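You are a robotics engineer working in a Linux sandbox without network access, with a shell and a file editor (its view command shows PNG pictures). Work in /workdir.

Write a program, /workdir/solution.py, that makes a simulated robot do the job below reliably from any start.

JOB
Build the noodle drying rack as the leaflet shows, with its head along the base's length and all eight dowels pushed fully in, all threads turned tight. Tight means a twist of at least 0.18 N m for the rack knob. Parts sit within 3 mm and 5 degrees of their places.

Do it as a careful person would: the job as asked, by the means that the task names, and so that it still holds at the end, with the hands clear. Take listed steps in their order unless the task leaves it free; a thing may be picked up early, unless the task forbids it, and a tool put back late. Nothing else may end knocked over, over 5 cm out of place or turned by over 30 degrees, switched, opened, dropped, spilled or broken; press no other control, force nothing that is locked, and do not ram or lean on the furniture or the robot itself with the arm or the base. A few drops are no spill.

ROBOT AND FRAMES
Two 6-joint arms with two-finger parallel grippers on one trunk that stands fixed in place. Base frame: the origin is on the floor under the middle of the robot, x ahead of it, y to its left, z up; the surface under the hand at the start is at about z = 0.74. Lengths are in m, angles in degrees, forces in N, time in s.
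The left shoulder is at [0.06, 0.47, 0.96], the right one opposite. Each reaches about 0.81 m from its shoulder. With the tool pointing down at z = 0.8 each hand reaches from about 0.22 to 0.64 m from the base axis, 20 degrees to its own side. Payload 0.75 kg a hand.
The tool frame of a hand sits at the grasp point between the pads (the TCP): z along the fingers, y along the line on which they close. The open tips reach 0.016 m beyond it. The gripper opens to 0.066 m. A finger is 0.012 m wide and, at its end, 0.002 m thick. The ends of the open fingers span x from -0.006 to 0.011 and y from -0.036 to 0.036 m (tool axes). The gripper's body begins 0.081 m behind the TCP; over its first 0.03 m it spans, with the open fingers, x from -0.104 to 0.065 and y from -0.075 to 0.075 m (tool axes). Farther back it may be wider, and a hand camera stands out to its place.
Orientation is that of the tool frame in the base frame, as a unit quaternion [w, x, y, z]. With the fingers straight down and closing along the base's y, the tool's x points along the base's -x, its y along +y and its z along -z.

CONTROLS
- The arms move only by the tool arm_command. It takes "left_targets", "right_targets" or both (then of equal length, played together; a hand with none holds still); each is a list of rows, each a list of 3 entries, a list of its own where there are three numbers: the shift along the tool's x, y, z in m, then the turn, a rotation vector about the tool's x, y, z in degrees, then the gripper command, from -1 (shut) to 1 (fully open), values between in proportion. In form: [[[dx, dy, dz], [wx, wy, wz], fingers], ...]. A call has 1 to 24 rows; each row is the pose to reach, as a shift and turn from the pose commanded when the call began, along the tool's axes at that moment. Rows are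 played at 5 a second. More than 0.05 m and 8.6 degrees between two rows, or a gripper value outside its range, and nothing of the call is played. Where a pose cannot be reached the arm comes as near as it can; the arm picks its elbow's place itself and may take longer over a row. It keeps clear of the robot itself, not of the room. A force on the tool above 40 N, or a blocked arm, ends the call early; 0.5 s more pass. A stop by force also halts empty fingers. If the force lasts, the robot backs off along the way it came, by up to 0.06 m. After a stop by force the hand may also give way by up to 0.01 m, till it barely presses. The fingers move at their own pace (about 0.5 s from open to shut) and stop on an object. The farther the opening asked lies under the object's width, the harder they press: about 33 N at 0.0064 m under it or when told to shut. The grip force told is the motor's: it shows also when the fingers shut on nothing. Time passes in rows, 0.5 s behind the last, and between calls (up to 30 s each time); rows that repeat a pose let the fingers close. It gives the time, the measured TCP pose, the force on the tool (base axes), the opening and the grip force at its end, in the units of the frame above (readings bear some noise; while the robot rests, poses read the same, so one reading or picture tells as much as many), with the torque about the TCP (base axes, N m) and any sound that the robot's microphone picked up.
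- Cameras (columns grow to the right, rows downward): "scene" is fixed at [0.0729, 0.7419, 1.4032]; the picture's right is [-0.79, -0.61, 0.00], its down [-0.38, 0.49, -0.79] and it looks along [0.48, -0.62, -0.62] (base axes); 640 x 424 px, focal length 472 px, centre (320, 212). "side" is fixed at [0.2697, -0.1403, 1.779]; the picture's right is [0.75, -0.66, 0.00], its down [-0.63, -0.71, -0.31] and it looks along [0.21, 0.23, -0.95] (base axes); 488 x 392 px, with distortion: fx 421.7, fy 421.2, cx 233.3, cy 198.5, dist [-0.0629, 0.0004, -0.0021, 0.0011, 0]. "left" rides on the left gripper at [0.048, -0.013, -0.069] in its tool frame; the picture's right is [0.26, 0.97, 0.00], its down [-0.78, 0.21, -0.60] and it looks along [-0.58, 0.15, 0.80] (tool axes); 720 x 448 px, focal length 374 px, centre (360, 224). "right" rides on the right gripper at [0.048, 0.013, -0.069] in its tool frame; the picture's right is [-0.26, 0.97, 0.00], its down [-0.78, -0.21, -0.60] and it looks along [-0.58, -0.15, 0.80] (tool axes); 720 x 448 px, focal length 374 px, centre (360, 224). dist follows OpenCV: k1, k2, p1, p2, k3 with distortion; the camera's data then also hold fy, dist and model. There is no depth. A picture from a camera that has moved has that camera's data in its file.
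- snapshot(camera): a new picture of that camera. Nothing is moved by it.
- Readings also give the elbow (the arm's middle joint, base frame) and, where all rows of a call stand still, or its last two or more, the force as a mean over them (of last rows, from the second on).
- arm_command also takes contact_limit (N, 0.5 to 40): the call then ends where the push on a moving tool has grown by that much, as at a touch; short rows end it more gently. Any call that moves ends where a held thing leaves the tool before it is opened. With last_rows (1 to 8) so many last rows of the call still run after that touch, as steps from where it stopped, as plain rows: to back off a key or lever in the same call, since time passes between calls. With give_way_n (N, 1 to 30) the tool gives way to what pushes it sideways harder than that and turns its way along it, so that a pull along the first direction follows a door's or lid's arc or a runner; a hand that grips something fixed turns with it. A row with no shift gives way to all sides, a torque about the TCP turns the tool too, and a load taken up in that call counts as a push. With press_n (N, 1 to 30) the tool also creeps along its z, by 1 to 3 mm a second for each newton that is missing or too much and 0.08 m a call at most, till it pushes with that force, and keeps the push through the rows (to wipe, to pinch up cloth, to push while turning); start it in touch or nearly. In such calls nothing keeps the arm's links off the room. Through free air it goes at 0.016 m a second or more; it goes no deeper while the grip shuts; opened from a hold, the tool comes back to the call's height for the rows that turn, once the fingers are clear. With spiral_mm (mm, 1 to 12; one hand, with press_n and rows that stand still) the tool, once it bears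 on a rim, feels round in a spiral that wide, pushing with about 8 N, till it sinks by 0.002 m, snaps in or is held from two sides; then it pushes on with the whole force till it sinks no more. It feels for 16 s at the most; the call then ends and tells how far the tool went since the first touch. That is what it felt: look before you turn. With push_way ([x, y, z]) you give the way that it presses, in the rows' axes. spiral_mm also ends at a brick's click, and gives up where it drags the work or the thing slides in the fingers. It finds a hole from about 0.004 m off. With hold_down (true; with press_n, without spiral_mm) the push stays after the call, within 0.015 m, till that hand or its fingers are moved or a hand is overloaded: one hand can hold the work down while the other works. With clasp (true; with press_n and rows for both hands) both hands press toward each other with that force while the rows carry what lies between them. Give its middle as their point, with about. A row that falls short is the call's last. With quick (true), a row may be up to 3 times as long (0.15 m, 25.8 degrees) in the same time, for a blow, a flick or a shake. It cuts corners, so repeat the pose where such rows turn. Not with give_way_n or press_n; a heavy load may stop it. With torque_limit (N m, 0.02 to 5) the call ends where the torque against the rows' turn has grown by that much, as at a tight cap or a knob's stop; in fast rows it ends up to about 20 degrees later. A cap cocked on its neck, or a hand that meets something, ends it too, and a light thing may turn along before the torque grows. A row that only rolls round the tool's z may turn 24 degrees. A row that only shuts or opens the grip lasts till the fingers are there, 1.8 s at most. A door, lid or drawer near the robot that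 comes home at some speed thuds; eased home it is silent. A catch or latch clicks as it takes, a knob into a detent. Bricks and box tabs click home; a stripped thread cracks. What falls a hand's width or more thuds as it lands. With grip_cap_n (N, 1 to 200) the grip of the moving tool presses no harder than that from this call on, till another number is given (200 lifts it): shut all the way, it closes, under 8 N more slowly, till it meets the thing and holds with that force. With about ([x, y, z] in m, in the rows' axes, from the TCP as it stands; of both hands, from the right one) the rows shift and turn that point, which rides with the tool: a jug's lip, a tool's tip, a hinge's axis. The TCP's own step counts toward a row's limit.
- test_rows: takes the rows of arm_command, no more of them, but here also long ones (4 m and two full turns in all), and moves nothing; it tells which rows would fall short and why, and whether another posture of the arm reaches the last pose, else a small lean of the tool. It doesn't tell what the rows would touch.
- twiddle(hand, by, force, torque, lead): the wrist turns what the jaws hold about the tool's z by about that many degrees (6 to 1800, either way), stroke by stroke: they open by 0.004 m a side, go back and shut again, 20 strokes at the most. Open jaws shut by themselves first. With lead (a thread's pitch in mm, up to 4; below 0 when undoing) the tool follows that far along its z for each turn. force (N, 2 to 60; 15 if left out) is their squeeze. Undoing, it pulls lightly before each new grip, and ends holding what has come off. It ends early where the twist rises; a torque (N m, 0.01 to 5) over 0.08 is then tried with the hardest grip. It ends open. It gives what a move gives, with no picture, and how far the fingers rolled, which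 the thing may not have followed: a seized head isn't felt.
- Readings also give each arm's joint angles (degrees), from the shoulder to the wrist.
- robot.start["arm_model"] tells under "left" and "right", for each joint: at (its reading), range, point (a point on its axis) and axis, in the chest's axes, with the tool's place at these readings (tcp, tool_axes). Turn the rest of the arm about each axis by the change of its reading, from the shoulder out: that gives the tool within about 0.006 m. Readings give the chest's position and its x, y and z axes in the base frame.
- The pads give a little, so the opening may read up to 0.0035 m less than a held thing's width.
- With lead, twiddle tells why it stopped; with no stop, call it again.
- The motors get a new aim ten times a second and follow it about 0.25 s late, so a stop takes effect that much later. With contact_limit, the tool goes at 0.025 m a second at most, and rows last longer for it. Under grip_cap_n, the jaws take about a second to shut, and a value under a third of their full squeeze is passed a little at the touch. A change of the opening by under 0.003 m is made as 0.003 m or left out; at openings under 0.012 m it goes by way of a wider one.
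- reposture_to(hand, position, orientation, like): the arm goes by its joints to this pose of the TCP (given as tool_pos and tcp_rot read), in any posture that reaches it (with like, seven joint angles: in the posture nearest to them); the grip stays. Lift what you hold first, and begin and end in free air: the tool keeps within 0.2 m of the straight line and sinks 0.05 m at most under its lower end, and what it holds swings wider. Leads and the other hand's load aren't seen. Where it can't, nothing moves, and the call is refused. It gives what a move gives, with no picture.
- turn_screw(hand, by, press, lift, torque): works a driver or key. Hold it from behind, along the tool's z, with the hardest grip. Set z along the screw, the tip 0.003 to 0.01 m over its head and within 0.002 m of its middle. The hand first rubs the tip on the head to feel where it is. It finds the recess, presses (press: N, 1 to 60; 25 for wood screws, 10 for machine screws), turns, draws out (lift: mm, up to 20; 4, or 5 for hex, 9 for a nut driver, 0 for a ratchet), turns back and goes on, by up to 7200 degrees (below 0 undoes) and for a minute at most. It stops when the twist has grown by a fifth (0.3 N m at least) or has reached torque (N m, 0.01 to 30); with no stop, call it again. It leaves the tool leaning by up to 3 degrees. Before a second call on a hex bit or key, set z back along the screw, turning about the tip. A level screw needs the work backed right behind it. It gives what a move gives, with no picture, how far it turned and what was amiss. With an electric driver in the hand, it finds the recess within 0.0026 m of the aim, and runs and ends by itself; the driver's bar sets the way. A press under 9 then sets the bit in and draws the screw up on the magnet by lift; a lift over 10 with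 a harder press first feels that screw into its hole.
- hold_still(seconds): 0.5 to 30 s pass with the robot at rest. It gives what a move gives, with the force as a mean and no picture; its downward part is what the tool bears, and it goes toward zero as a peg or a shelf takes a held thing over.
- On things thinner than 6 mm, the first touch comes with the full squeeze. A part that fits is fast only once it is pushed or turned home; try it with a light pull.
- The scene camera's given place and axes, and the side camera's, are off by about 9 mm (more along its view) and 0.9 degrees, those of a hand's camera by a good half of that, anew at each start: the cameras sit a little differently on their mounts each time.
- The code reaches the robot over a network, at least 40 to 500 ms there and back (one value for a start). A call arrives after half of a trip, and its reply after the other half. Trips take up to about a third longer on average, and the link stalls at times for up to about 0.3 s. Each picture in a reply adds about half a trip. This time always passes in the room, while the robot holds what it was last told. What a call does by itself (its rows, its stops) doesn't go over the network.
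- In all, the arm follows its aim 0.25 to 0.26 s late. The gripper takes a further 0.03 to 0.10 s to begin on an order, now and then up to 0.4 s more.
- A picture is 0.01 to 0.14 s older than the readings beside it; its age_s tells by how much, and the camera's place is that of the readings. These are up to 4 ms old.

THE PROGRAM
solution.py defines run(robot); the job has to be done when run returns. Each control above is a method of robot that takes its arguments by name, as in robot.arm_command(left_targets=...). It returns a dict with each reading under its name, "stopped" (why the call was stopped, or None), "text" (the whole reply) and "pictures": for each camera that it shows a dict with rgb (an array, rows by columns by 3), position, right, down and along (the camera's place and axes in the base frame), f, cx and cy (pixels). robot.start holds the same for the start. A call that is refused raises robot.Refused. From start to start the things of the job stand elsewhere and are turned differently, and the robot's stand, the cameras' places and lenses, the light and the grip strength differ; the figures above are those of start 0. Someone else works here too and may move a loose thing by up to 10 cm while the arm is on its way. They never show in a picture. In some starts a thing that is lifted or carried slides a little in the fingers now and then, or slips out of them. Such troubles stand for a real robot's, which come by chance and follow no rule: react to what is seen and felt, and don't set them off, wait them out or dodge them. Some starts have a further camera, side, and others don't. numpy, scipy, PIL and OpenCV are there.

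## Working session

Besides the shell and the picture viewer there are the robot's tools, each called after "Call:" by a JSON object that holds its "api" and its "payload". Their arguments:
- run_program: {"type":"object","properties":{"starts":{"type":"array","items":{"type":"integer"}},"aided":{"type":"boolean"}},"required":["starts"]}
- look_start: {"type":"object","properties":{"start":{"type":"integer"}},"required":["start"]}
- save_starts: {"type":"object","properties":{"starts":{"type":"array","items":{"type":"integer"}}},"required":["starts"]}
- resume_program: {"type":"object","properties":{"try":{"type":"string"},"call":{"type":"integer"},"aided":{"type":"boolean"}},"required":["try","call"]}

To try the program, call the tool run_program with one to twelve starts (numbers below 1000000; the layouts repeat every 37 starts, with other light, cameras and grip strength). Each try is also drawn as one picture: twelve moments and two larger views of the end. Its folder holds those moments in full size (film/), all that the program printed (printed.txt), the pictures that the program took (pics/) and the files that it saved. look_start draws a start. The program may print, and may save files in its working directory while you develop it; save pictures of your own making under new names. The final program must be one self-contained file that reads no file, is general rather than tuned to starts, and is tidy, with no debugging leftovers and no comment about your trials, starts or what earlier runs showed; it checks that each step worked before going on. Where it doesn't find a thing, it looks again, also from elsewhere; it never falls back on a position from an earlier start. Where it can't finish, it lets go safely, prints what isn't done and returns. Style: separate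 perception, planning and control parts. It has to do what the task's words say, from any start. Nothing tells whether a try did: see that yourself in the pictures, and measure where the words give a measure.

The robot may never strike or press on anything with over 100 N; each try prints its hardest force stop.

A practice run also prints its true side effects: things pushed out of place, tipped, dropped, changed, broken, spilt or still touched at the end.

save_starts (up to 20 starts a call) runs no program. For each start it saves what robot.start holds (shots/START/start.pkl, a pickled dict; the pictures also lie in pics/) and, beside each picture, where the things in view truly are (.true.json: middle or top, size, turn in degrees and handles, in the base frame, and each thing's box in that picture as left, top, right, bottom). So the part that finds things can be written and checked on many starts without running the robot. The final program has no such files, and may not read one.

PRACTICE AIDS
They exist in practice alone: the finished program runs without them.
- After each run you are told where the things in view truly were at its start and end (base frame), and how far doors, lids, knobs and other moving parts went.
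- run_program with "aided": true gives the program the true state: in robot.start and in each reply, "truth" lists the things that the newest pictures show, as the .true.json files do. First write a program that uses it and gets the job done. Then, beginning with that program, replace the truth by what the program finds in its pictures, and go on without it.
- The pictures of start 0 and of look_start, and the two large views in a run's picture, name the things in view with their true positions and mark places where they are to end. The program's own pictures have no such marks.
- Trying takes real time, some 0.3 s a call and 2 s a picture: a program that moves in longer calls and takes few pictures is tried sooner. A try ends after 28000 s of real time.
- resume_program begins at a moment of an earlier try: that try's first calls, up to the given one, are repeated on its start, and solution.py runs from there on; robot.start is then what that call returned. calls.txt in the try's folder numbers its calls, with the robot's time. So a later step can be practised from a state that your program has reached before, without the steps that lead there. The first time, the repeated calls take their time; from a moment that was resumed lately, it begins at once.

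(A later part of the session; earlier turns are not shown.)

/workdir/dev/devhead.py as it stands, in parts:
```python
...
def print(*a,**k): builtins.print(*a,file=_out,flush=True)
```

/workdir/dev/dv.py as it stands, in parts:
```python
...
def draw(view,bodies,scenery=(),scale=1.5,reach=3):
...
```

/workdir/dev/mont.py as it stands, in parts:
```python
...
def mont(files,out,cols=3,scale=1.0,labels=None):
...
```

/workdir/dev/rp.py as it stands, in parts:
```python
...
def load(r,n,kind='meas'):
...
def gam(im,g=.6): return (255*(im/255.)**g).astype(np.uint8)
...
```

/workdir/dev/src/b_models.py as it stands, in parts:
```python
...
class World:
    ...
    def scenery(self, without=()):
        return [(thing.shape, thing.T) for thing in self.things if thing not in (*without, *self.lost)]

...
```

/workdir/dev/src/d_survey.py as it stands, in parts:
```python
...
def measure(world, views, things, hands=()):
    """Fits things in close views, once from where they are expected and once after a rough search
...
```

```bash
cd /workdir/dev; cat src/c_vision.py | sed -n 95,274p; sed -n 1,150p src/d_survey.py
```

```text
        nearest[nearer], met[nearer] = t[nearer], material[nearer]
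    return nearest, met


def visible_edges(view, shape, T, scene, border=3):
    """The edge points that the view should show: their places, their outward normals in the
    picture, what kind of edge each makes there, their material and the material beyond."""
    E, eye = shape.edges, view.T[:3, 3]
    E = np.vstack([E, E[E[:, 13] == TUBE] * np.r_[np.ones(12), -1, 1, 1]])
    points, (along, n1, n2) = apply(T, E[:, :3]), (E[:, i:i + 3] @ T[:3, :3].T for i in (3, 6, 9))
    rounding, kind, material = E[:, 12], E[:, 13], E[:, 14].astype(int)
    back = unit(eye - points)
    facing1, facing2 = dot(n1, back), dot(n2, back)
    outward = unit(np.cross(along, back))
    outward *= np.select([kind == TUBE, kind == MOUTH], [np.sign(rounding), np.sign(dot(outward, n2))],
                         np.sign(dot(outward, n1 + n2) + 1e-9))[:, None]
    crease = (kind == CORNER) & (facing1 > 0.12) & (facing2 > 0.12)
    points = points + np.abs(rounding)[:, None] * np.where(crease[:, None], unit(n1 + n2), outward)
    shown = crease | (kind == TUBE) | np.where(kind == MOUTH, facing1 > 0.25, facing1 * facing2 < 0)
    uv, depth = view.project(points), (points - eye) @ view.T[:3, 2]
    shown &= view.within(uv, border) & (depth > 0.02) & (np.abs(dot(along, back)) < 0.985)
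    points, uv, depth = points[shown], uv[shown], depth[shown]
    normals = unit(view.project(points + 1e-4 * along[shown]) - uv)[:, ::-1] * (-1, 1)
    normals *= np.sign(dot(normals, view.project(points + 1e-4 * outward[shown]) - uv))[:, None]
    scene = scene + view.own_hand()
    inner = cast(scene, eye, view.rays(uv - 2 * normals))
    outer = cast(scene, eye, view.rays(uv + 2.5 * normals))
    material, kind = material[shown], kind[shown]
    free = (inner[0] > depth - 0.012) & (outer[0] > depth - 0.012) & (inner[1] == material)
    same = outer[1] == material
    mode = np.select([same & (kind == MOUTH), same | crease[shown]], [SHADOWED, CREASE], OUTLINE)
    return points[free], normals[free], mode[free], material[free], outer[1][free]


def find_edges(view, uv, normals, mode, material, beyond, reach):
    """How far along its normal the best matching edge lies from each point, and how sure that is."""
    rows, tangents = np.arange(len(uv)), normals[:, None, ::-1] * (-1, 1)

    def profiles(steps):
        return sum(view.sample(uv[:, None] + steps[..., None] * normals[:, None] + side * tangents)
                   for side in (-1.5, 0, 1.5)) / 3

    def inner(values):
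        return (values[:, 1:-7] + values[:, 2:-6]) / 2

    def outer(values):
        return (values[:, 6:-2] + values[:, 7:-1]) / 2

    step = max(1.0, reach / 12)
    steps = np.arange(-np.ceil(reach / step) - 4, np.ceil(reach / step) + 5) * step
    colours = profiles(steps[None])
    looks, L = materials(colours), np.log(colours + 8)
    own = looks[rows, :, np.where((material == RED) | np.isin(beyond, (PINE, WALNUT)) & (mode == OUTLINE),
                                  material, WOOD)]
    change = L[:, 5:-3] - L[:, 3:-5]
    strength = np.sqrt(change.mean(-1) ** 2 + 6 * (change[..., 0] - change[..., 1]) ** 2
                       + 2 * (change[..., 1] - change[..., 2]) ** 2)
    darker = inner(L.mean(-1)) - outer(L.mean(-1))
    unhidden = 1 - outer(looks[..., DARK]) * (beyond != DARK)[:, None]
    paler = ((material == PINE) & (beyond == WALNUT)) * 1 - ((material == WALNUT) & (beyond == PINE))
    two_woods = inner(looks[..., WOOD]) * outer(looks[..., WOOD]) * paler[:, None] * darker / 0.6
    glare = 0.45 * inner(1 - looks[..., RED:].sum(-1)) * (reach <= 4)
    score = strength / (strength + 0.12) * np.choose(mode[:, None], [
        np.clip(np.max([inner(own) - outer(own), two_woods, glare], 0), 0, 1) * unhidden,
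        inner(own) * outer(own) * np.clip(np.abs(darker) / 0.15, 0, 1) * (reach <= 4),
        inner(own) * np.clip(darker / 0.25, 0, 1) * (change.mean(-1) < 0)])
    best = (score * np.exp(-0.5 * (steps[4:-4] / reach) ** 2)).argmax(1)
    fine = steps[4:-4][best, None] + np.arange(-8, 9) * step / 2
    colours = profiles(fine)
    slope = dot(colours[:, 2:] - colours[:, :-2], unit(colours[:, 12:15].mean(1) - colours[:, 2:5].mean(1))[:, None])
    peak = slope[:, 4:-4].argmax(1) + 4
    weights = np.clip(slope - slope[rows, peak, None] / 2, 1e-6, None) * (np.abs(np.arange(15) - peak[:, None]) <= 3)
    return dot(weights, fine[:, 1:-1]) / weights.sum(1), score[rows, best]


def doubt(metres, degrees, axes=np.eye(3), pivot=np.zeros(3)):
    """A covariance for nudges of a pose, from standard deviations along and about some axes.
    The turns are about a pivot, given from the pose's origin."""
    R = np.kron(np.eye(2), axes)
    R[:3, 3:] = np.radians(np.cross(pivot, axes.T)).T
    return R @ np.diag(np.r_[np.broadcast_to(metres, 3), np.broadcast_to(degrees, 3)] ** 2) @ R.T


class Body:
    """A thing's pose while it is being fitted: what was expected and what the pictures say."""

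    def __init__(self, shape, expected, covariance, first_guess=None):
        self.shape, self.expected, self.information = shape, expected, inv(covariance)
        self.T, self.covariance = expected if first_guess is None else first_guess, covariance
        self.matched = self.shown = 0
        self.crosswise = []

    def confirmed(self, least=12, share=0.55):
        return self.matched >= max(least, share * self.shown)

    def unmoved(self):
        """It lies where it was expected, also by the edges across its length."""
        return (self.confirmed(0) and sum(self.crosswise) >= 0.35 * len(self.crosswise) - 1
                and norm(difference(self.T, self.expected)[:3]) < 0.007)


def fit(views, bodies, scenery=(), reaches=(12, 12, 6, 4, 3, 3)):
    """Moves the bodies till their edges lie on those in the pictures. The first view is the
    reference; the others may give a little, as two arms never quite agree."""
    givers = [Body(None, view.T, doubt(0.002, 0.3) * (1 if i else 1e-6)) for i, view in enumerate(views)]
    unknowns = givers + list(bodies)
    for reach in reaches:
        scene = [(body.shape, body.T) for body in bodies] + list(scenery)
        matches = []
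        for (i, view), (j, body) in product(enumerate(views), enumerate(bodies, len(views))):
            points, normals, mode, *kinds = visible_edges(view, body.shape, body.T, scene)
            if len(points):
                uv = view.project(points)
                offset, sureness = find_edges(view, uv, normals, mode, *kinds, reach)
                weight = np.clip((sureness - 0.15) / 0.4, 0, 1) * np.where(mode == CREASE, 0.3, 1)
                matches.append((i, j, apply(inv(body.T), points), uv + normals * offset[:, None], normals,
                                weight, mode != CREASE))
        for scale in np.maximum(reach / np.arange(3, 7), 0.7):
            H, g = np.zeros((len(unknowns), 6, len(unknowns), 6)), np.zeros((len(unknowns), 6))
            for i, unknown in enumerate(unknowns):
                H[i, :, i] = unknown.information
                g[i] = unknown.information @ difference(unknown.expected, unknown.T)
                unknown.matched, unknown.shown, unknown.crosswise = 0, 0, []
            for i, j, local, found, normals, weight, telling in matches:
                view, body = views[i], unknowns[j]
                points = apply(body.T, local)
                seen = apply(inv(view.T), points)
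                miss = dot(found - view.project(points), normals)
                push = (np.c_[normals, -dot(normals, seen[:, :2]) / seen[:, 2]] * view.f / seen[:, 2:]) @ view.T[:3, :3].T
                J = {k: sign * np.c_[push, np.radians(np.cross(points - T[:3, 3], push))]
                     for k, sign, T in ((i, -1, view.T), (j, 1, body.T))}
                tolerance = np.maximum(1.5, body.shape.tolerance * view.f / seen[:, 2])
                spread = np.maximum(scale, tolerance / 2)
                robust = weight / (1 + (miss / spread) ** 2) ** 2 / (2 * spread) ** 2
                for a in J:
                    g[a] += J[a].T @ (robust * miss)
                    for b in J:
                        H[a, :, b] += (J[a].T * robust) @ J[b]
                matched = telling & (weight > 0.2) & (np.abs(miss) < tolerance)
                body.matched, body.shown = body.matched + matched.sum(), body.shown + telling.sum()
                body.crosswise += list(matched[telling & (np.abs(unit(push) @ body.T[:3, 0]) > 0.1)])
            covariance = inv(H.reshape(g.size, g.size))
            for i, (unknown, x) in enumerate(zip(unknowns, (covariance @ g.ravel()).reshape(-1, 6))):
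                unknown.T, unknown.covariance = nudged(unknown.T, x), covariance[6 * i:6 * i + 6, 6 * i:6 * i + 6]
            for view, giver in zip(views, givers):
                view.T = giver.T
    for view, giver in zip(views, givers):
        view.T = giver.expected
    return bodies


def agreement(bodies):
    return sum(2 * body.matched - body.shown for body in bodies)


def search(views, shape, expected, covariance, scenery=()):
    """A rough pose, within the given doubt, at which the shape's outline suits the pictures."""
    random = np.random.default_rng(0)
    mean, spread, information = np.zeros(6), covariance, inv(covariance)
    for blur in (10, 7, 5, 3.5, 2.5, 2):
        T = nudged(expected, mean)
        tries = random.multivariate_normal(mean, spread, 1200, method='eigh')
        poses = nudged(expected, tries)
        score = -0.15 * dot(tries @ information, tries)
        for view in views:
            points, normals, mode, material, beyond = visible_edges(view, shape, T, [(shape, T), *scenery], -60)
            for look, chosen in ((material[:1], (material == RED) | np.isin(beyond, (PINE, WALNUT))),
                                 ([WOOD], (material != RED) & ~np.isin(beyond, (PINE, WALNUT)))):
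                k = np.flatnonzero(chosen & (mode == OUTLINE))[::1 + len(points) // 100]
                if len(k):
                    uv = view.project(apply(poses, apply(inv(T), points[k])))
                    image = view.material_map(look[0], blur / 2)
                    beside = view.sample(uv + blur * normals[k], image + 0.7 * view.material_map(DARK, blur / 2))
                    step = view.sample(uv - blur * normals[k], image) - beside
                    score += (np.maximum(step, 0) * view.within(uv)).sum(1)
        elite = tries[np.argsort(-score)[:25]]
        mean, spread = elite[:8].mean(0), 1.5 * np.cov(elite.T) + 0.002 * covariance
    return nudged(expected, mean)


CELL = 0.004
MAP_X, MAP_Y = np.arange(0.16, 0.95, CELL), np.arange(-0.68, 0.68, CELL)
PROBE_HEIGHTS = {BASE: (0.005, 0.032), POST: (0.005, 0.025), HEAD: (0.003, 0.028), KNOB: (0.004, 0.02),
                 DOWEL: (0.004, 0.008), REST: (0.002, 0.006), LEAFLET: (0.002, 0.006)}
MISTAKABLE = {POST: pose(spin(2, (0, 180)), [(0, 0, 0), (-0.017, 0, 0)]), REST: turns(2, (0, 90)),
              BASE: turns(2, (0, 90))}


def ground_plan(views, shape, scenery):
    """For each cell of the table: 1 where the shape's material stands, -1 where the table is bare.
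    Without a shape, all that is not table counts."""
    total, weights = 0, 0.3
    cells = np.column_stack(grid(MAP_X, MAP_Y, [TABLE_Z])).reshape(len(MAP_X), -1, 3)
    for view in views:
        table, dark, wood, red = np.moveaxis(view.looks[..., [TABLE, DARK, WOOD, RED]], -1, 0)
        material = {KNOB: red, LEAFLET: 1 - table - dark - wood - red, None: 1 - table}.get(shape, wood)
        maps = cv2.copyMakeBorder(np.dstack([material, table, view.unhidden(scenery)]), 1, 1, 1, 1, cv2.BORDER_CONSTANT)
        filled, bare, seen = np.moveaxis([view.sample(view.project(cells + height * EZ) + 1, maps)
                                          for height in PROBE_HEIGHTS.get(shape, [0])], -1, 0)
        away = cells - view.T[:3, 3]
        weight = seen.min(0) * (away[..., 2] / dot(away, away)) ** 2
        total, weights = total + weight * (filled.min(0) - bare.max(0)), weights + weight
    return (total / weights).astype(np.float32)


def table_front(views, scenery):
    """The table's near edge, as a pose whose x axis points onto the table."""
    columns = np.flatnonzero(np.abs(MAP_Y) < 0.45)
    off_table = ground_plan(views, None, scenery).cumsum(0)
    x, yaw = grid(np.arange(0.19, 0.42, CELL), np.arange(-3, 3.1, 0.5))
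    rows = np.searchsorted(MAP_X, x[:, None] - np.radians(yaw)[:, None] * MAP_Y[columns])
    best = off_table[rows, columns].sum(1).argmax()
    return level(x[best] + CELL, 0, TABLE_Z, yaw[best])


def footprint_template(shape, yaw):
    """Weights that add up what lies under a shape's footprint and take off what lies around it."""
    half = max(norm(corner[:2]) for box in shape.boxes for corner in box) + 0.02
    steps = np.arange(-int(half / CELL), int(half / CELL) + 1) * CELL
    points = (np.column_stack(grid(steps, steps, [0])) @ spin(2, yaw))[:, :2]
    outside = np.min([np.maximum(low[:2] - points, points - high[:2]).max(1) for low, high in shape.boxes], 0)
    inner, outer = np.clip(-outside / CELL + 0.3, 0, 1), (outside > 0.003) & (outside < 0.016)
    return (inner / inner.sum() - outer / outer.sum()).reshape(len(steps), -1).astype(np.float32) / 2


def likely_poses(views, shape, scenery=(), count=3, least=0.45):
    """The best places for a shape on the table, each with its score."""
    plan = ground_plan(views, shape, scenery)
    yaws = {KNOB: [0], LEAFLET: np.arange(-40, 41, 4), POST: np.arange(0, 360, 4)}.get(shape, np.arange(0, 180, 4))
    scores = np.array([cv2.filter2D(plan, -1, footprint_template(shape, yaw), borderType=cv2.BORDER_CONSTANT)
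                       for yaw in yaws])
    best, turn, found = scores.max(0), scores.argmax(0), []
    while len(found) < count and best.max() > least:
        i, j = np.unravel_index(best.argmax(), best.shape)
        found.append((best[i, j], level(MAP_X[i], MAP_Y[j], TABLE_Z + MIDDLE_HEIGHT[shape], yaws[turn[i, j]])))
        best[np.hypot(*np.meshgrid(MAP_Y - MAP_Y[j], MAP_X - MAP_X[i])) < (0.025 if shape is DOWEL else 0.07)] = -1
    return found


def lying_doubt(metres, degrees):
    return doubt((metres, metres, 0.0015), (0.4, 0.4, degrees))


def fit_lying(views, shape, T, scenery):
    """Fits a shape that lies on the table near a pose; a rest is fitted with its dowels."""
    body = Body(shape, T, lying_doubt(0.008, 0.01 if shape is KNOB else 5))
    bodies = [body] + [Body(DOWEL, T @ place, doubt((0.008, 0.008, 0.0015), (0.01, 0.4, 5), T[:3, :3]))
                       for place in DOWELS_ON_REST if shape is REST]
    return fit(views, bodies, scenery, reaches=(12, 8, 6, 4, 3, 3))


def best_views(views, T, scenery, count=4):
    """The views that show the most of what lies around a pose, from near by."""
    points = T[:3, 3] + SIGNS * (0.05, 0.05, 0) + 0.02 * EZ
    worth = np.array([view.shows(points, scenery).mean() / norm(view.T[:3, 3] - T[:3, 3]) ** 2 for view in views])
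    return [views[i] for i in np.argsort(-worth)[:count] if worth[i] > 0]


def identify(views, shape, scenery, count):
    """Up to `count` things of a shape that lie on the table; each is a list of fitted bodies."""
    found = []
    for _, T in likely_poses(views, shape, scenery, count + 2):
        nearest = best_views(views, T, scenery)
        fits = [fit_lying(nearest, shape, T @ turn, scenery) for turn in MISTAKABLE.get(shape, [np.eye(4)])]
        bodies = max(fits, key=agreement)
        if bodies[0].confirmed() and len(found) < count:
            found.append(bodies)
    return found


class Sighting:
    """A thing's pose as one picture shows it, for calibration."""

    def __init__(self, view, thing, scenery, metres, degrees):
        eye = view.T[:3, 3] - thing.T[:3, 3]
        body = Body(thing.shape, thing.T, doubt(0.015, 3, pivot=eye))
        if metres > 0.002:
            body.T = search([view], thing.shape, thing.T, doubt(metres, degrees, pivot=eye), scenery)
        fit([view], [body], scenery, reaches=(12, 6, 4, 3, 3) if metres > 0.002 else (4, 3, 3))
        self.view, self.thing, self.good = view, thing, body.confirmed(40, 0.7)
        self.seen = inv(view.T) @ body.T
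        self.whiten = inv(np.linalg.cholesky(body.covariance + doubt(0.0003, 0.07, pivot=eye)))


def calibrate(arms, sightings):
    """Finds the joints' offsets, the cameras' mounts and the poses of the sighted things that
    make all sightings agree. Returns how far each sighting is off, in standard deviations."""
    things = list(dict.fromkeys(sighting.thing for sighting in sightings))
    starts = np.array([thing.T for thing in things])
    by_arm = np.array([arms.index(sighting.view.arm) for sighting in sightings])
    of_thing = [things.index(sighting.thing) for sighting in sightings]
    motors, seen, whiten = (np.array(values) for values in zip(*[
        (sighting.view.motors, sighting.seen, sighting.whiten) for sighting in sightings]))
    scales = np.r_[np.tile([2.5] * 6 + [0.004] * 3 + [0.35] * 3, len(arms)), np.tile([0.05, 0.05, 10], len(things))]

    def unpack(x):
        of_arms, of_things = np.split(x * scales, [12 * len(arms)])
        nudges = np.insert(of_things.reshape(-1, 3), [2, 2, 2], 0, 1)
        return [(y[:6], nudged(CAMERA_MOUNT[arm.side], y[6:]))
                for arm, y in zip(arms, of_arms.reshape(-1, 12))], nudged(starts, nudges)

    def misses(x):
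        models, poses = unpack(x)
        cameras = np.array([arm.kin.forward(motors + offsets) @ mount for arm, (offsets, mount) in zip(arms, models)])
        off = difference(cameras[by_arm, range(len(seen))] @ seen, poses[of_thing])
        return (whiten @ off[..., None])[..., 0]

    x, weights = np.zeros(len(scales)), np.full(len(seen), 0.3)
    for tolerance in (20, 10, 5, 4, 4):
        x = least_squares(lambda x: np.r_[(misses(x) * weights[:, None]).ravel(), x], x, method='lm', max_nfev=600).x
        weights = 1 / (1 + (norm(misses(x)) / tolerance) ** 2)
    models, poses = unpack(x)
    for arm, (offsets, mount) in zip(arms, models):
        arm.offsets, arm.mount = offsets, mount
    for thing, T in zip(things, poses):
        thing.T = T
    return norm(misses(x))


def calibrate_on(world, views, things, metres, degrees):
    """Calibrates the arms on the things that the views show. Tells whether they all agree."""
    sightings = [Sighting(view, thing, world.scenery([thing]), metres, degrees) for view, thing in product(views, things)
                 if view.shows(thing.T[None, :3, 3])[0] and norm(view.T[:3, 3] - thing.T[:3, 3]) < 0.6]
    sightings = [sighting for sighting in sightings if sighting.good]
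    if not sightings:
        return False
    agreeing = [sighting.view.arm for sighting, off in zip(sightings, calibrate(world.arms, sightings)) if off < 6]
    for view in views:
        view.relocate()
    return len(agreeing) > 0.7 * len(sightings) and min(map(agreeing.count, world.arms)) >= 4
```

```bash
cd /workdir/dev; cat rp.py t20.py
```

```text
# replay of saved measurements
from dv import *
SH={x.name:x for x in World.COUNTS}
def rundir(r):
    r,_,s=str(r).partition(':'); return glob.glob(f'/workdir/runs/{int(r):03d}_start'+(s or '*'))[0]
def front(d): return pickle.load(open(d+'/front.pkl','rb')) if glob.glob(d+'/front.pkl') else pickle.load(open('/workdir/dev/fronts.pkl','rb')).get(int(d.split('start')[1]))
class StillArm(Arm):
    def motors(s): return s.q
    def gap(s): return s.g
def load(r,n,kind='meas'):
    d=rundir(r); ws,vs,idx,hands,arms=pickle.load(open(f'{d}/{kind}_{n}.pkl','rb'))
    st0=pickle.load(open(sorted(glob.glob(d+'/state_*.pkl'))[0],'rb'))[0]
    link=ReplayLink(st0); A={}
    for h in('left','right'):
        a=A[h]=StillArm(link,h); a.offsets,a.mount,a.g,T=arms[h]; a.q=a.kin.inverse(T)-a.offsets
    W=World(list(A.values())); W.front=front(d)
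    for name,T,local,h,fitted,lost in ws:
        t=Thing(SH[name],local); t.holder=A.get(h); W.things.append(t); W.fitted+=[t]*(fitted>0); W.lost+=[t]*lost
    V=[]
    for k,T in vs:
        png,f,c,m,g,side=pickle.load(open(f'{d}/view_{k}.pkl','rb')); a=A[side]; q,g0=a.q,a.g; a.q,a.g=m,g
        v=View(a,dict(rgb=cv2.imdecode(png,1),f=f,cx=c[0]+.5,cy=c[1]+.5),np.zeros(3)); v.n=k; a.q,a.g=q,g0; V.append(v)
    things=[W.things[i] for i in idx]
    H=[h for a in W.arms for h in a.hand() if any(np.abs(h[1]-T).max()<1e-4 for T in hands)]
    return W,V,things,H
def crop(im,v,p,half=60,scale=1.5):
    c=((v.project(p)+.5)*scale).astype(int); h=int(half*scale); im=np.pad(im,((h,h),(h,h),(0,0)))
    c=np.clip(c,0,[im.shape[1]-2*h,im.shape[0]-2*h]); return im[c[1]:c[1]+2*h,c[0]:c[0]+2*h]
def gam(im,g=.6): return (255*(im/255.)**g).astype(np.uint8)
def state(r,i):
    d=rundir(r); st0,_,n,arms,ws=pickle.load(open(f'{d}/state_{i}.pkl','rb')); link=ReplayLink(st0); A={}
    for h,x in zip(('left','right'),arms):
        a=A[h]=StillArm(link,h); a.offsets,a.mount,a.aim,a.trim,a.opening=x[:5]; a.q=a.aim; a.g=a.opening or .011
    W=World(list(A.values())); W.front=front(d)
    for name,T,local,h,fitted,lost in ws:
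        t=Thing(SH[name],local); t.holder=A.get(h); W.things.append(t); W.fitted+=[t]*(fitted>0); W.lost+=[t]*lost
    return W
from rp import *
# draw fits: run n... (full pictures)
r=sys.argv[1]; ims=[];L=[]
for n in sys.argv[2:]:
    W,V,th,H=load(r,n); B=measured(W,V,th,H)
    for v in V:
        ims.append(gam(draw(v,B,W.scenery(th)+H,scale=1),.7)); L.append(f'{n} {v.arm.side}')
    print(n,[(b.shape.name,b.matched,b.shown) for b in B])
mont(ims,'/workdir/v/m.jpg',2,1,L)
```

```bash
cd /workdir/dev; sed -n 150,210p src/d_survey.py; export OMP_NUM_THREADS=1; cat > t31.py <<'EOF'
from rp import *
ims=[];L=[]
for a in sys.argv[1:]:
    r,n=a.rsplit(':',1)
    W,V,th,H=load(r,n); B=measure(W,V,th,H)
    for v in V:
        ims.append(gam(draw(v,B,W.scenery(th)+H,scale=1),.8)); L.append(f'{a} {v.arm.side}')
    print(a,[(b.shape.name,b.matched,b.shown,sum(b.crosswise),len(b.crosswise)) for b in B])
mont(ims,'/workdir/v/m.jpg',2,1,L)
EOF
python t31.py 41:32:370 41:32:372 41:2:428 41:2:430
```

```text
    return len(agreeing) > 0.7 * len(sightings) and min(map(agreeing.count, world.arms)) >= 4


def find_missing(world, views):
    """Looks in the views for the things that the world lacks."""
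    for shape in world.COUNTS:
        if world.missing(shape) and shape is LEAFLET:
            for _, T in likely_poses(views, LEAFLET, world.scenery(), 1, 0.25):
                world.place(LEAFLET, T)
        elif world.missing(shape):
            for body, *dowels in identify(views, shape, world.scenery(), world.missing(shape)):
                world.place(shape, levelled(body.T, MIDDLE_HEIGHT[shape]))
                for dowel in dowels:
                    if dowel.confirmed() and world.missing(DOWEL):
                        world.place(DOWEL, levelled(dowel.T, MIDDLE_HEIGHT[REST] + DOWELS_ON_REST[0, 2, 3]))


def company(world, thing):
    """A thing, and what lies or stands so near it that they are best looked at together."""
    if thing in world.fitted:
        return [thing] + [part for part in world.fitted if part is not thing]
    for rest in world.all(REST):
        on_it = [dowel for dowel in world.loose(DOWEL) if norm(dowel.T[:3, 3] - rest.T[:3, 3]) < 0.075]
        if thing in on_it:
            return [thing, rest] + [dowel for dowel in on_it if dowel is not thing]
    return [thing]


def expected_body(thing):
    """A thing with the doubt that it is subject to, in a hand or at rest."""
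    if thing.holder:
        return Body(thing.shape, thing.T, doubt((0.004, 0.001, 0.004), (1, 4, 1), thing.holder.tool()[:3, :3]))
    return Body(thing.shape, straightened(thing.T), doubt((0.005, 0.005, 0.003), (0.7, 0.7, 3)))


def measure(world, views, things, hands=()):
    """Fits things in close views, once from where they are expected and once after a rough search
    for the first two. Gives the bodies that suit the pictures better."""
    scenery = world.scenery(things) + list(hands)
    direct, searched = ([expected_body(thing) for thing in things] for _ in range(2))
    for body in searched[:2]:
        others = [(other.shape, other.T) for other in searched if other is not body]
        body.T = search(views, body.shape, body.T, 2 * body.covariance, scenery + others)
    return max((fit(views, bodies, scenery, (20, 12, 8, 6, 4, 3, 3)) for bodies in (direct, searched)), key=agreement)



def stand_out(world, views, seat, dowel):
    """How far a dowel that sticks in its hole is short of home; None if the views do not tell."""
    home = seat.place()
    mouth = seat.leading_end(seat.depth) - home[:3, 3]
    body = Body(DOWEL, home, doubt((0.01, 0.0001, 0.0001), (0.01, 1.5, 1.5), home[:3, :3], mouth))
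    scenery = world.scenery([dowel])
    body.T = search(views, DOWEL, home, body.covariance, scenery)
    fit(views, [body], scenery, (20, 12, 8, 6, 4, 3, 3))
    if body.confirmed() and seat.way @ body.covariance[:3, :3] @ seat.way < 0.002 ** 2:
        return seat.offset(body.T)[0]
    return None
41:32:370 [('dowel', np.int64(52), np.int64(69), np.int64(0), 10), ('dowel rest', np.int64(67), np.int64(73), np.int64(32), 38), ('dowel', np.int64(57), np.int64(57), np.int64(10), 10)]
41:32:372 [('dowel', np.int64(54), np.int64(72), np.int64(0), 9)]
41:2:428 [('dowel', np.int64(65), np.int64(66), np.int64(8), 9)]
41:2:430 [('dowel', np.int64(49), np.int64(60), np.int64(0), 8)]
```

View /workdir/v/m.jpg

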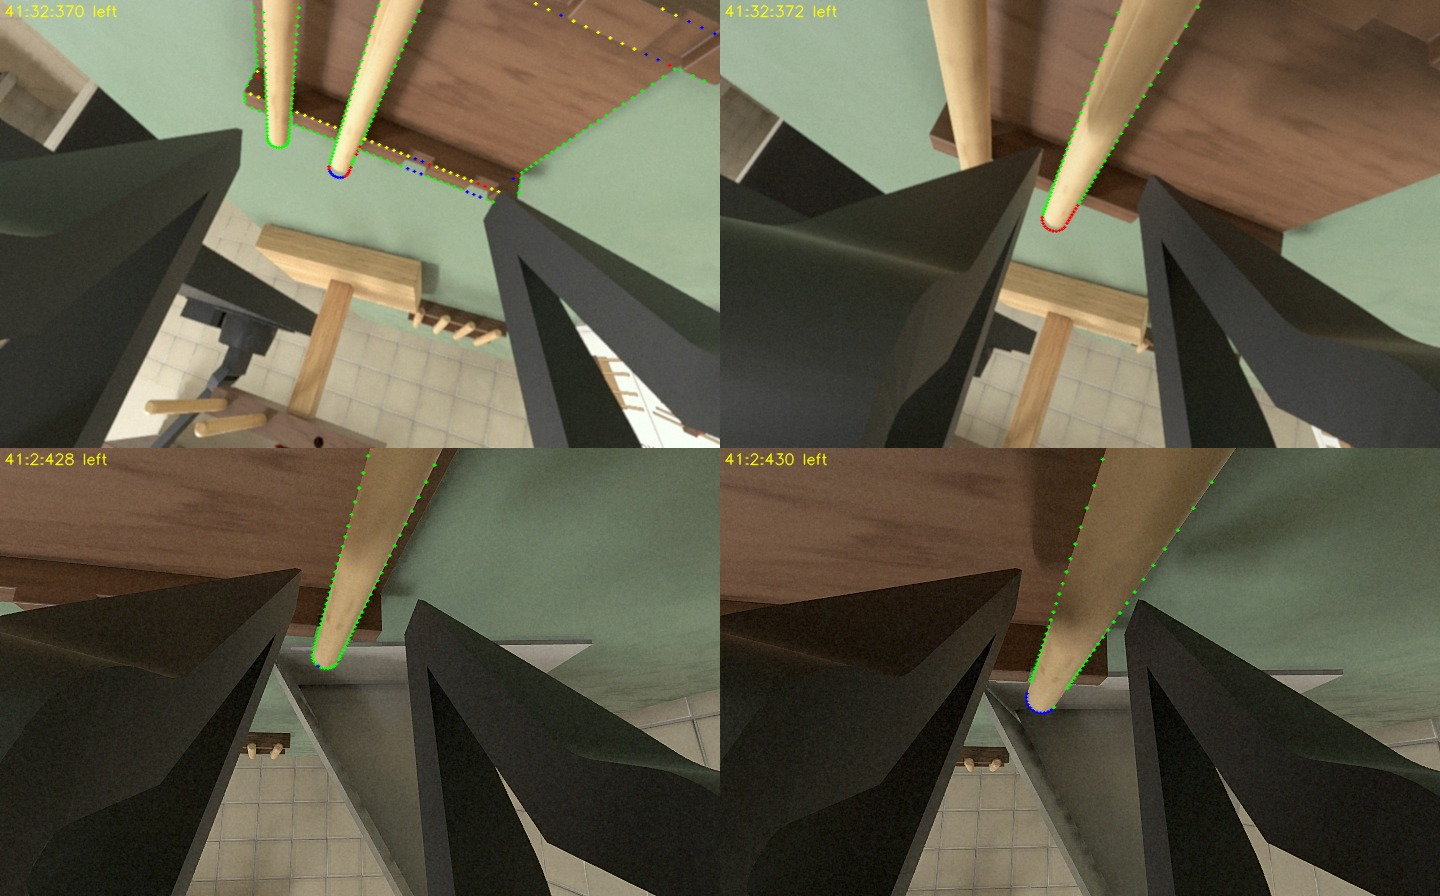

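```bash
cd /workdir/dev; sed -n 225,550p src/e_planning.py
```

```text
        chosen.append(q[apart([*taken, *chosen]).min(0).argmax()])
    order = [arm.joints()]
    while chosen:
        order.append(chosen.pop(norm((np.array(chosen) - order[-1]) * SWEEP_PER_DEGREE).argmin()))
    return order[1:]


def plan_close_view(arm, world, centre, subjects, across, distance=0.18):
    """A posture from which the hand's camera sees much of the subjects around a point, looking as
    squarely as it can across the given directions. Also gives its line of sight."""
    poses = view_poses(arm, centre, *grid(np.arange(-135, 136, 15), (15, 25, 35, 50, 65, 80),
                                          distance * np.array([1, 1.25, 1.6]), (22,), (-20, 0, 20)))
    cameras, q = poses @ arm.mount, arm.kin.inverse(poses)
    sights = centre - cameras[:, :3, 3]
    cost = (rate(arm, poses) + 3 * ((unit(sights) @ np.transpose(across)) ** 2).sum(1) + 2 * norm(sights) / distance
            + 1.5 * norm((q - arm.joints()) * SWEEP_PER_DEGREE))
    order = np.argsort(cost)[:np.isfinite(cost).sum()]
    clearance, fingers, marks = Clearance(arm, world, FULL_GAP), hand_shape(FULL_GAP), []
    for subject in subjects:
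        points = apply(subject.T, subject.shape.edges[:, :3])
        points = points[norm(points - centre) < 0.1]
        near = [thing for thing in world.things if norm(thing.T[:3, 3] - centre) < 0.25 and thing is not subject]
        marks.append((points[::1 + len(points) // 30], [(t.shape, t.T) for t in near] + world.other(arm).hand()))
    rated = [(np.inf, 0)]
    for i in order:
        if cost[i] > min(rated)[0] - 1 and len(rated) > 5:
            break
        free, eye = clearance(q[i])[0], cameras[i, :3, 3]
        if free > 0.015:
            total = cost[i] + max(0.04 - free, 0) / 0.025
            for points, scene in marks:
                local = apply(inv(cameras[i]), points)
                reached = cast(scene + [(fingers, poses[i])], eye, unit(points - eye))[0]
                shown = (np.abs(local[:, :2]) < local[:, 2:] * (0.9, 0.56)).all(1) & (reached > norm(points - eye))
                total += 7 * (1 - shown.mean()) ** 2
            rated.append((total, i))
    for _, i in sorted(rated[1:])[:5]:
        with suppress(NoPlan):
            plan_route(arm, clearance, q[i])
            return q[i], unit(sights[i])
    raise NoPlan(f'the {arm.side} hand finds no place to look from')


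STAND_OFF, LIFT = 0.08, 0.06 * EZ
Grasp = namedtuple('Grasp', 'cost arm thing grip turn hold')


def hold_costs(arm, grip, poses, away, world=None):
    """The cost of each hold (last axis) on a part at each of the poses: for coming with open
    fingers, for holding it there and for taking it `away`. Without a world, only reach counts."""
    tools = poses[..., None, :, :] @ grip.holds
    near, far = world and Clearance(arm, world, grip.opening, False, True), world and Clearance(
        arm, world, FULL_GAP, False, True)
    return (rate(arm, tools, near, 0.001, 0.006) + 0.3 * rate(arm, backed(tools, STAND_OFF), far, 0.008, 0.02)
            + 0.5 * rate(arm, shifted(tools, away)))


def pick_costs(arm, thing, world, grips=GRIPS):
    """The cost of each of a thing's turns (rows) with each hold (columns)."""
    grip = grips[thing.shape]
    rolled = angle_between(grip.alike[:, :3, 2], EZ) / 40 if thing.shape is DOWEL else np.zeros(len(grip.alike))
    return hold_costs(arm, grip, thing.T @ grip.alike, LIFT, world) + grip.costs + rolled[:, None] ** 2


def least_pick_cost(world, thing):
    return min(pick_costs(arm, thing, world).min() for arm in world.arms)


def seating_costs(arm, seat, world=None):
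    """The cost of each hold for bringing a part into a seat."""
    costs = hold_costs(arm, GRIPS[seat.shape], seat.place() @ seat.alike, -seat.hover * seat.way, world).min(0)
    return costs + (0 if arm.side in seat.sides else np.inf)


def plan_grasp(world, thing, seat):
    """The best arm and hold for bringing a thing to a seat."""
    grasps, grip = [], GRIPS[thing.shape]
    for arm in world.arms:
        cost = pick_costs(arm, thing, world) + seating_costs(arm, seat, world)
        i, j = np.unravel_index(cost.argmin(), cost.shape)
        grasps.append(Grasp(cost[i, j], arm, thing, grip, grip.alike[i], grip.holds[j]))
    best = min(grasps, key=lambda grasp: grasp.cost)
    if best.cost == np.inf:
        raise NoPlan(f'no arm can both take the {thing.name} and fit it')
    return best


def plan_dowels(world, seats):
    """Shares out the loose dowels among seats that are filled in this order: each fitted dowel
    stands in the way of later picks. Gives the whole cost and the dowel for the first seat."""
    dowels, costs = world.loose(DOWEL), []
    for i, seat in enumerate(seats):
        then = world.imagined(extra=[Thing(DOWEL, earlier.place()) for earlier in seats[:i]])
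        own, other = sorted(world.arms, key=lambda arm: arm.side not in seat.sides)
        direct = [pick_costs(own, dowel, then).min() for dowel in dowels]
        costs.append([cost if cost < 15 else min(15 + pick_costs(other, dowel, then).min(), 100)
                      for cost, dowel in zip(direct, dowels)])
    rows, columns = linear_sum_assignment(costs)
    return np.array(costs)[rows, columns].sum(), dowels[columns[0]]


def plan_turn(world, thing, seat):
    """The turn in its seat that suits the arm best for a thing as it is held."""
    arm, tools = thing.holder, seat.place() @ seat.alike @ inv(thing.local)
    clearance = Clearance(arm, world, GRIPS[thing.shape].opening, False, True)
    cost = rate(arm, np.array([tools, backed(tools, 0.05), shifted(tools, -seat.hover * seat.way)]),
                clearance, 0.0, 0.006).sum(0)
    if thing.shape is DOWEL:
        cost += (np.abs(tools[:, 2, 1]) / 0.3) ** 2
    if cost.min() == np.inf or arm.side not in seat.sides:
        raise NoPlan(f'the {thing.name} cannot be fitted as it is held')
    return seat.alike[cost.argmin()]


def gaps(shape, poses, things):
    """How far a shape at each pose (rows) stays from each thing (columns)."""
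    low, high = np.min(shape.boxes, (0, 1)), np.max(shape.boxes, (0, 1))
    out = np.full((len(poses), len(things)), np.inf)
    for j, thing in enumerate(things):
        balls = thing.shape.balls()
        centres = apply(thing.T, balls[:, :3])
        low_lying = centres[:, 2] < TABLE_Z + 0.06
        if low_lying.any():
            local = apply(inv(poses), centres[low_lying])[..., :2]
            beyond = np.maximum(np.maximum(low[:2] - local, local - high[:2]), 0)
            out[:, j] = (norm(beyond) - balls[low_lying, 3]).min(1)
    return out


def upright_turns(grip):
    return grip.alike[grip.alike[:, 2, 2] > 0.999]


def rate_spots(world, thing, spots, seat, reserved=()):
    """Those of some poses on the table that are free for a thing, each with a cost for the lack of
    room and for taking the thing on to its seat. `reserved` stand for space to be kept free."""
    grip = GRIPS[thing.shape]
    room = gaps(thing.shape, spots, world.imagined([thing], reserved).things).min(1)
    usable = (room > 0.02) & (world.overhang(thing.shape, spots) < -0.01)
    spots, cost = spots[usable], np.maximum(0.06 - room[usable], 0) / 0.02
    if seat:
        cost += np.min([(hold_costs(arm, grip, spots[:, None] @ upright_turns(grip), LIFT).min(1)
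                         + grip.costs + seating_costs(arm, seat)).min(1) for arm in world.arms], 0)
    return spots, cost


def plan_spot(world, thing, seat=None, reserved=()):
    """A grasp on a thing and a free spot for it on the table, from which it can be taken to its
    seat. A thing that is held keeps its hold; a light one may be taken by a rough hold."""
    shape = thing.shape
    grips = ROUGH_GRIPS if shape is not HEAD and least_pick_cost(world, thing) == np.inf else GRIPS
    grip, upright = grips[shape], upright_turns(grips[shape])
    x, y, yaw = grid(np.arange(0.3, 0.62, 0.025), np.arange(-0.48, 0.49, 0.03),
                     {KNOB: [0], POST: np.arange(0, 360, 30)}.get(shape, np.arange(0, 180, 30)))
    spots, onward = rate_spots(world, thing, level(x, y, TABLE_Z + MIDDLE_HEIGHT[shape], yaw), seat, reserved)
    onward += norm(spots[:, :2, 3] - thing.T[:2, 3])
    options = []
    for arm in [thing.holder] if thing.holder else world.arms:
        if thing.holder:
            picking, holds = np.zeros((1, 1)), inv(thing.local)[None]
            placing = rate(arm, spots[:, None, None] @ upright[:, None] @ holds)
        else:
            picking, holds = pick_costs(arm, thing, world, grips), grip.holds
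            placing = hold_costs(arm, grip, spots[:, None] @ upright, LIFT)
        cost = onward[:, None, None] + placing + picking.min(0)
        for i, k, j in zip(*np.unravel_index(np.argsort(cost, None)[:200], cost.shape)):
            options.append((Grasp(cost[i, k, j], arm, thing, grip, grip.alike[picking[:, j].argmin()], holds[j]),
                            spots[i] @ upright[k]))
    clearances = {arm: Clearance(arm, world.imagined([thing]), grip.opening, False, True) for arm in world.arms}
    for grasp, spot in sorted(options, key=lambda option: option[0].cost):
        tools = np.array([spot @ grasp.hold, backed(spot @ grasp.hold, STAND_OFF)])
        if np.isfinite(grasp.cost + rate(grasp.arm, tools, clearances[grasp.arm], 0.001).sum()):
            return grasp, spot
    raise NoPlan(f'the {thing.name} cannot be taken to a free spot')


def over_knob(arm, head, tilt=0.0):
    """The tool pointing down round the knob, its tips just clear of the head, its roll at zero."""
    tips = apply(head, 0.021 * EZ)
    return backed(pose(hand_axes(bearing(tips - arm.kin.shoulder), tilt), tips), 0.016)


def before_knob(arm, head):
    return backed(over_knob(arm, head, 12), 0.045)


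def twisting_cost(arm, head, margin=0.0):
    tool = over_knob(arm, head)
    return rate(arm, shifted(tool, margin * unit(tool[..., :3, 3] - arm.kin.shoulder)))


BACKING_OPENING = 0.026
BACKING_TILTS, BACKING_LEANS = grid((38, 31), (0, -10, 10))


def backing_poses(seat):
    """Tool poses that set the fingertips on the head on either side of the hole opposite a seat."""
    R = hand_axes(0, BACKING_TILTS, BACKING_LEANS)
    opposite = seat.place() @ pose(spin(2, 180), (DOWEL_HALF - HOLE_DEPTH + 2 * HEAD_HALF_WIDTH, 0, 0))
    return opposite[..., None, :, :] @ pose(R, -R @ (-0.004, 0, 0.016))


def plan_backing(world, arm, seat):
    """Which of the backing poses suits the arm best."""
    poses = shifted(backing_poses(seat), 0.004 * seat.way)
    clearance = Clearance(arm, world, BACKING_OPENING)
    cost = rate(arm, np.array([poses, backed(poses, 0.04)]), clearance, -0.002, 0.003).sum(0)
    cost += np.abs(BACKING_LEANS) / 30 + (38 - BACKING_TILTS) / 20
    if cost.min() == np.inf:
        raise NoPlan(f'the {arm.side} hand cannot hold the head against the push')
    return cost.argmin()


def station_costs(world, stations):
    """How hard it is for the arms to build the rest of the rack with the base at each pose."""
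    head = Thing(HEAD, stations @ POST_ON_BASE @ HEAD_ON_POST)
    cost = 1.5 * np.min([twisting_cost(arm, head.T, 0.008) for arm in world.arms], 0)
    for part in world.loose(HEAD):
        cost += np.min([(hold_costs(arm, GRIPS[HEAD], head.T[:, None] @ HALF_TURNS, 0.06 * EZ).min(1)
                         + np.minimum(pick_costs(arm, part, world).min(0), 3)).min(1) for arm in world.arms], 0)
    for (face, arm), along in product(zip((1, -1), world.arms), HOLES_ALONG_HEAD[::3]):
        seat = dowel_seat(head, face, along)
        tools = np.array([seat.place(), seat.place(seat.hover + 0.03)]) @ GRIPS[DOWEL].holds[0]
        cost += 0.3 * rate(arm, tools).sum(0) + 0.5 * rate(world.other(arm), backing_poses(seat)).min(1)
    return cost


def finished_rack(base):
    head = Thing(HEAD, base @ POST_ON_BASE @ HEAD_ON_POST)
    return [Thing(BASE, base), Thing(POST, base @ POST_ON_BASE), head] + [
        Thing(DOWEL, dowel_seat(head, face, along).place()) for face, along in product((1, -1), HOLES_ALONG_HEAD)]


def slides(start, goal):
    """Ways for a thing over the table: it turns all along, late or early."""
    s = np.linspace(0, 1, 17)
    shift, turn = goal[:3, 3] - start[:3, 3], wrap(yaw_of(goal) - yaw_of(start), 180)
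    for whole in [turn] + [turn - 180 * np.sign(turn)] * bool(abs(turn) > 60):
        for moved, turned in ((s, s), (1 - (1 - s) ** 2, s ** 2), (1 - (1 - s) ** 4, s ** 4), (s ** 2, 1 - (1 - s) ** 2)):
            yield level(*(start[:3, 3] + np.outer(moved, shift)).T, yaw_of(start) + whole * turned)


def plan_slide(world, handle, grip, way):
    """The grasp on a handle that takes it farthest along a way, and that part of the way."""
    best = np.inf, None, 0
    for arm in world.arms:
        tools = way[:, None, None] @ grip.alike[:, None] @ grip.holds
        around = Clearance(arm, world.imagined(world.group(handle)), grip.opening, False, True)
        along = rate(arm, tools, around, 0.008, 0.02)
        along[1:][np.abs(np.diff(arm.kin.inverse(tools), axis=0)).max(-1) > 40] = np.inf
        cost = (hold_costs(arm, grip, handle.T @ grip.alike, 0 * EZ, world) + grip.costs + np.maximum.accumulate(along)
                + 0.3 * rate(arm, backed(tools, 0.06)) + 12 * np.linspace(1, 0, len(way))[:, None, None])
        cost[:-1] += 1
        k, i, j = np.unravel_index(cost.argmin(), cost.shape)
        if cost[k, i, j] < best[0] and k > 0:
            best = cost[k, i, j], Grasp(cost[k, i, j], arm, handle, grip, grip.alike[i], grip.holds[j]), k
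    return best[1], way[:best[2] + 1]


def plan_base_slide(world, way):
    return plan_slide(world, world.one(POST), POST_AS_HANDLE, way @ POST_ON_BASE)


def plan_pull(world, thing, seat):
    """For a thing that no hand can lift where it lies: a rough grasp, and a way over the table to
    where one can."""
    around, steps = world.imagined([thing]), np.arange(-0.18, 0.181, 0.02)
    x, y, yaw = grid(thing.T[0, 3] + steps, thing.T[1, 3] + steps, yaw_of(thing.T) + np.arange(-60, 61, 15))
    goals, cost = rate_spots(world, thing, level(x, y, thing.T[2, 3], yaw), seat)
    cost += norm(difference(goals, thing.T) / np.repeat((0.06, 30), 3))
    allowed = np.minimum(gaps(thing.shape, thing.T[None], around.things)[0] - 0.002, 0.006)
    for goal in goals[np.argsort(cost)[:150]]:
        ways = [way for way in slides(thing.T, goal) if (gaps(thing.shape, way, around.things) > allowed).all()]
        there = Thing(thing.shape, goal)
        if ways and least_pick_cost(around.imagined(extra=[there]), there) < np.inf:
            grasp, way = plan_slide(world, thing, ROUGH_GRIPS[thing.shape], ways[0])
            if len(way) == len(ways[0]):
                return grasp, way
    raise NoPlan(f'no hand can get at the {thing.name}')


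def plan_station(world, reluctance):
    """A way for the base to a pose where the arms can finish the rack, and the parts that lie in
    that way. The way is None if a move would not gain more than the reluctance."""
    base = world.one(BASE)
    x, y, yaw = grid(np.arange(0.35, 0.5, 0.01), np.arange(-0.14, 0.141, 0.014), np.arange(-45, 46, 9))
    here = level(*base.T[:3, 3], yaw_of(base.T))
    stations = np.concatenate([here[None], level(x, y, here[2, 3], yaw)])
    movable, fixed = world.loose(HEAD, KNOB), world.loose(DOWEL, REST, LEAFLET)
    allowed = np.minimum(gaps(BASE, here[None], fixed)[0] - 0.004, 0.012)
    reached = np.array([least_pick_cost(world, part) < np.inf for part in movable])
    margins, tolls = np.where(reached, 0.022, 0.0), np.where(reached, 0.6, 3.0)

    def crowding(poses):
        room = gaps(BASE, poses, fixed)
        blocked = (room < allowed).any(1) | (world.overhang(BASE, poses) > 0.012)
        return np.where(blocked, np.inf, np.maximum(0.03 - room.min(1), 0) / 0.02)

    def hindering(poses):
        return gaps(BASE, poses, movable) < margins

    costs = station_costs(world, stations) + crowding(stations)
    costs[1:] += reluctance + np.abs(wrap(yaw - yaw_of(here), 180)) / 90
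    costs[1:][world.overhang(BASE, stations[1:]) > -0.005] = np.inf
    bound = costs + np.r_[0, hindering(stations[1:]) @ tolls]
    best = np.inf, None, []
    for i in np.argsort(bound)[:40]:
        if bound[i] >= best[0] - 0.2:
            break
        built = world.imagined(world.fitted + movable, finished_rack(stations[i]))
        nearest = sorted(world.loose(DOWEL), key=lambda dowel: norm(dowel.T[:3, 3] - stations[i, :3, 3]))[:2]
        cost = costs[i] + sum(0.3 * min(15, least_pick_cost(built, dowel)) for dowel in nearest)
        if i == 0:
            best = min(best, (cost, None, []), key=lambda option: option[0])
            continue
        for way in sorted(slides(here, stations[i]), key=lambda way: crowding(way).max())[:2]:
            hits = hindering(way[1:]).any(0)
            in_the_way = [part for part, hit in zip(movable, hits) if hit]
            total = cost + 0.5 * crowding(way).max() + hits @ tolls
            grasp = total < best[0] and plan_base_slide(world.imagined(in_the_way), way)[0]
            if grasp and total + 0.2 * grasp.cost < best[0]:
                best = total + 0.2 * grasp.cost, way, in_the_way
    if best[0] == np.inf:
        raise NoPlan('there is no place for the base where the arms can finish the rack')
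    return best[1:]
```

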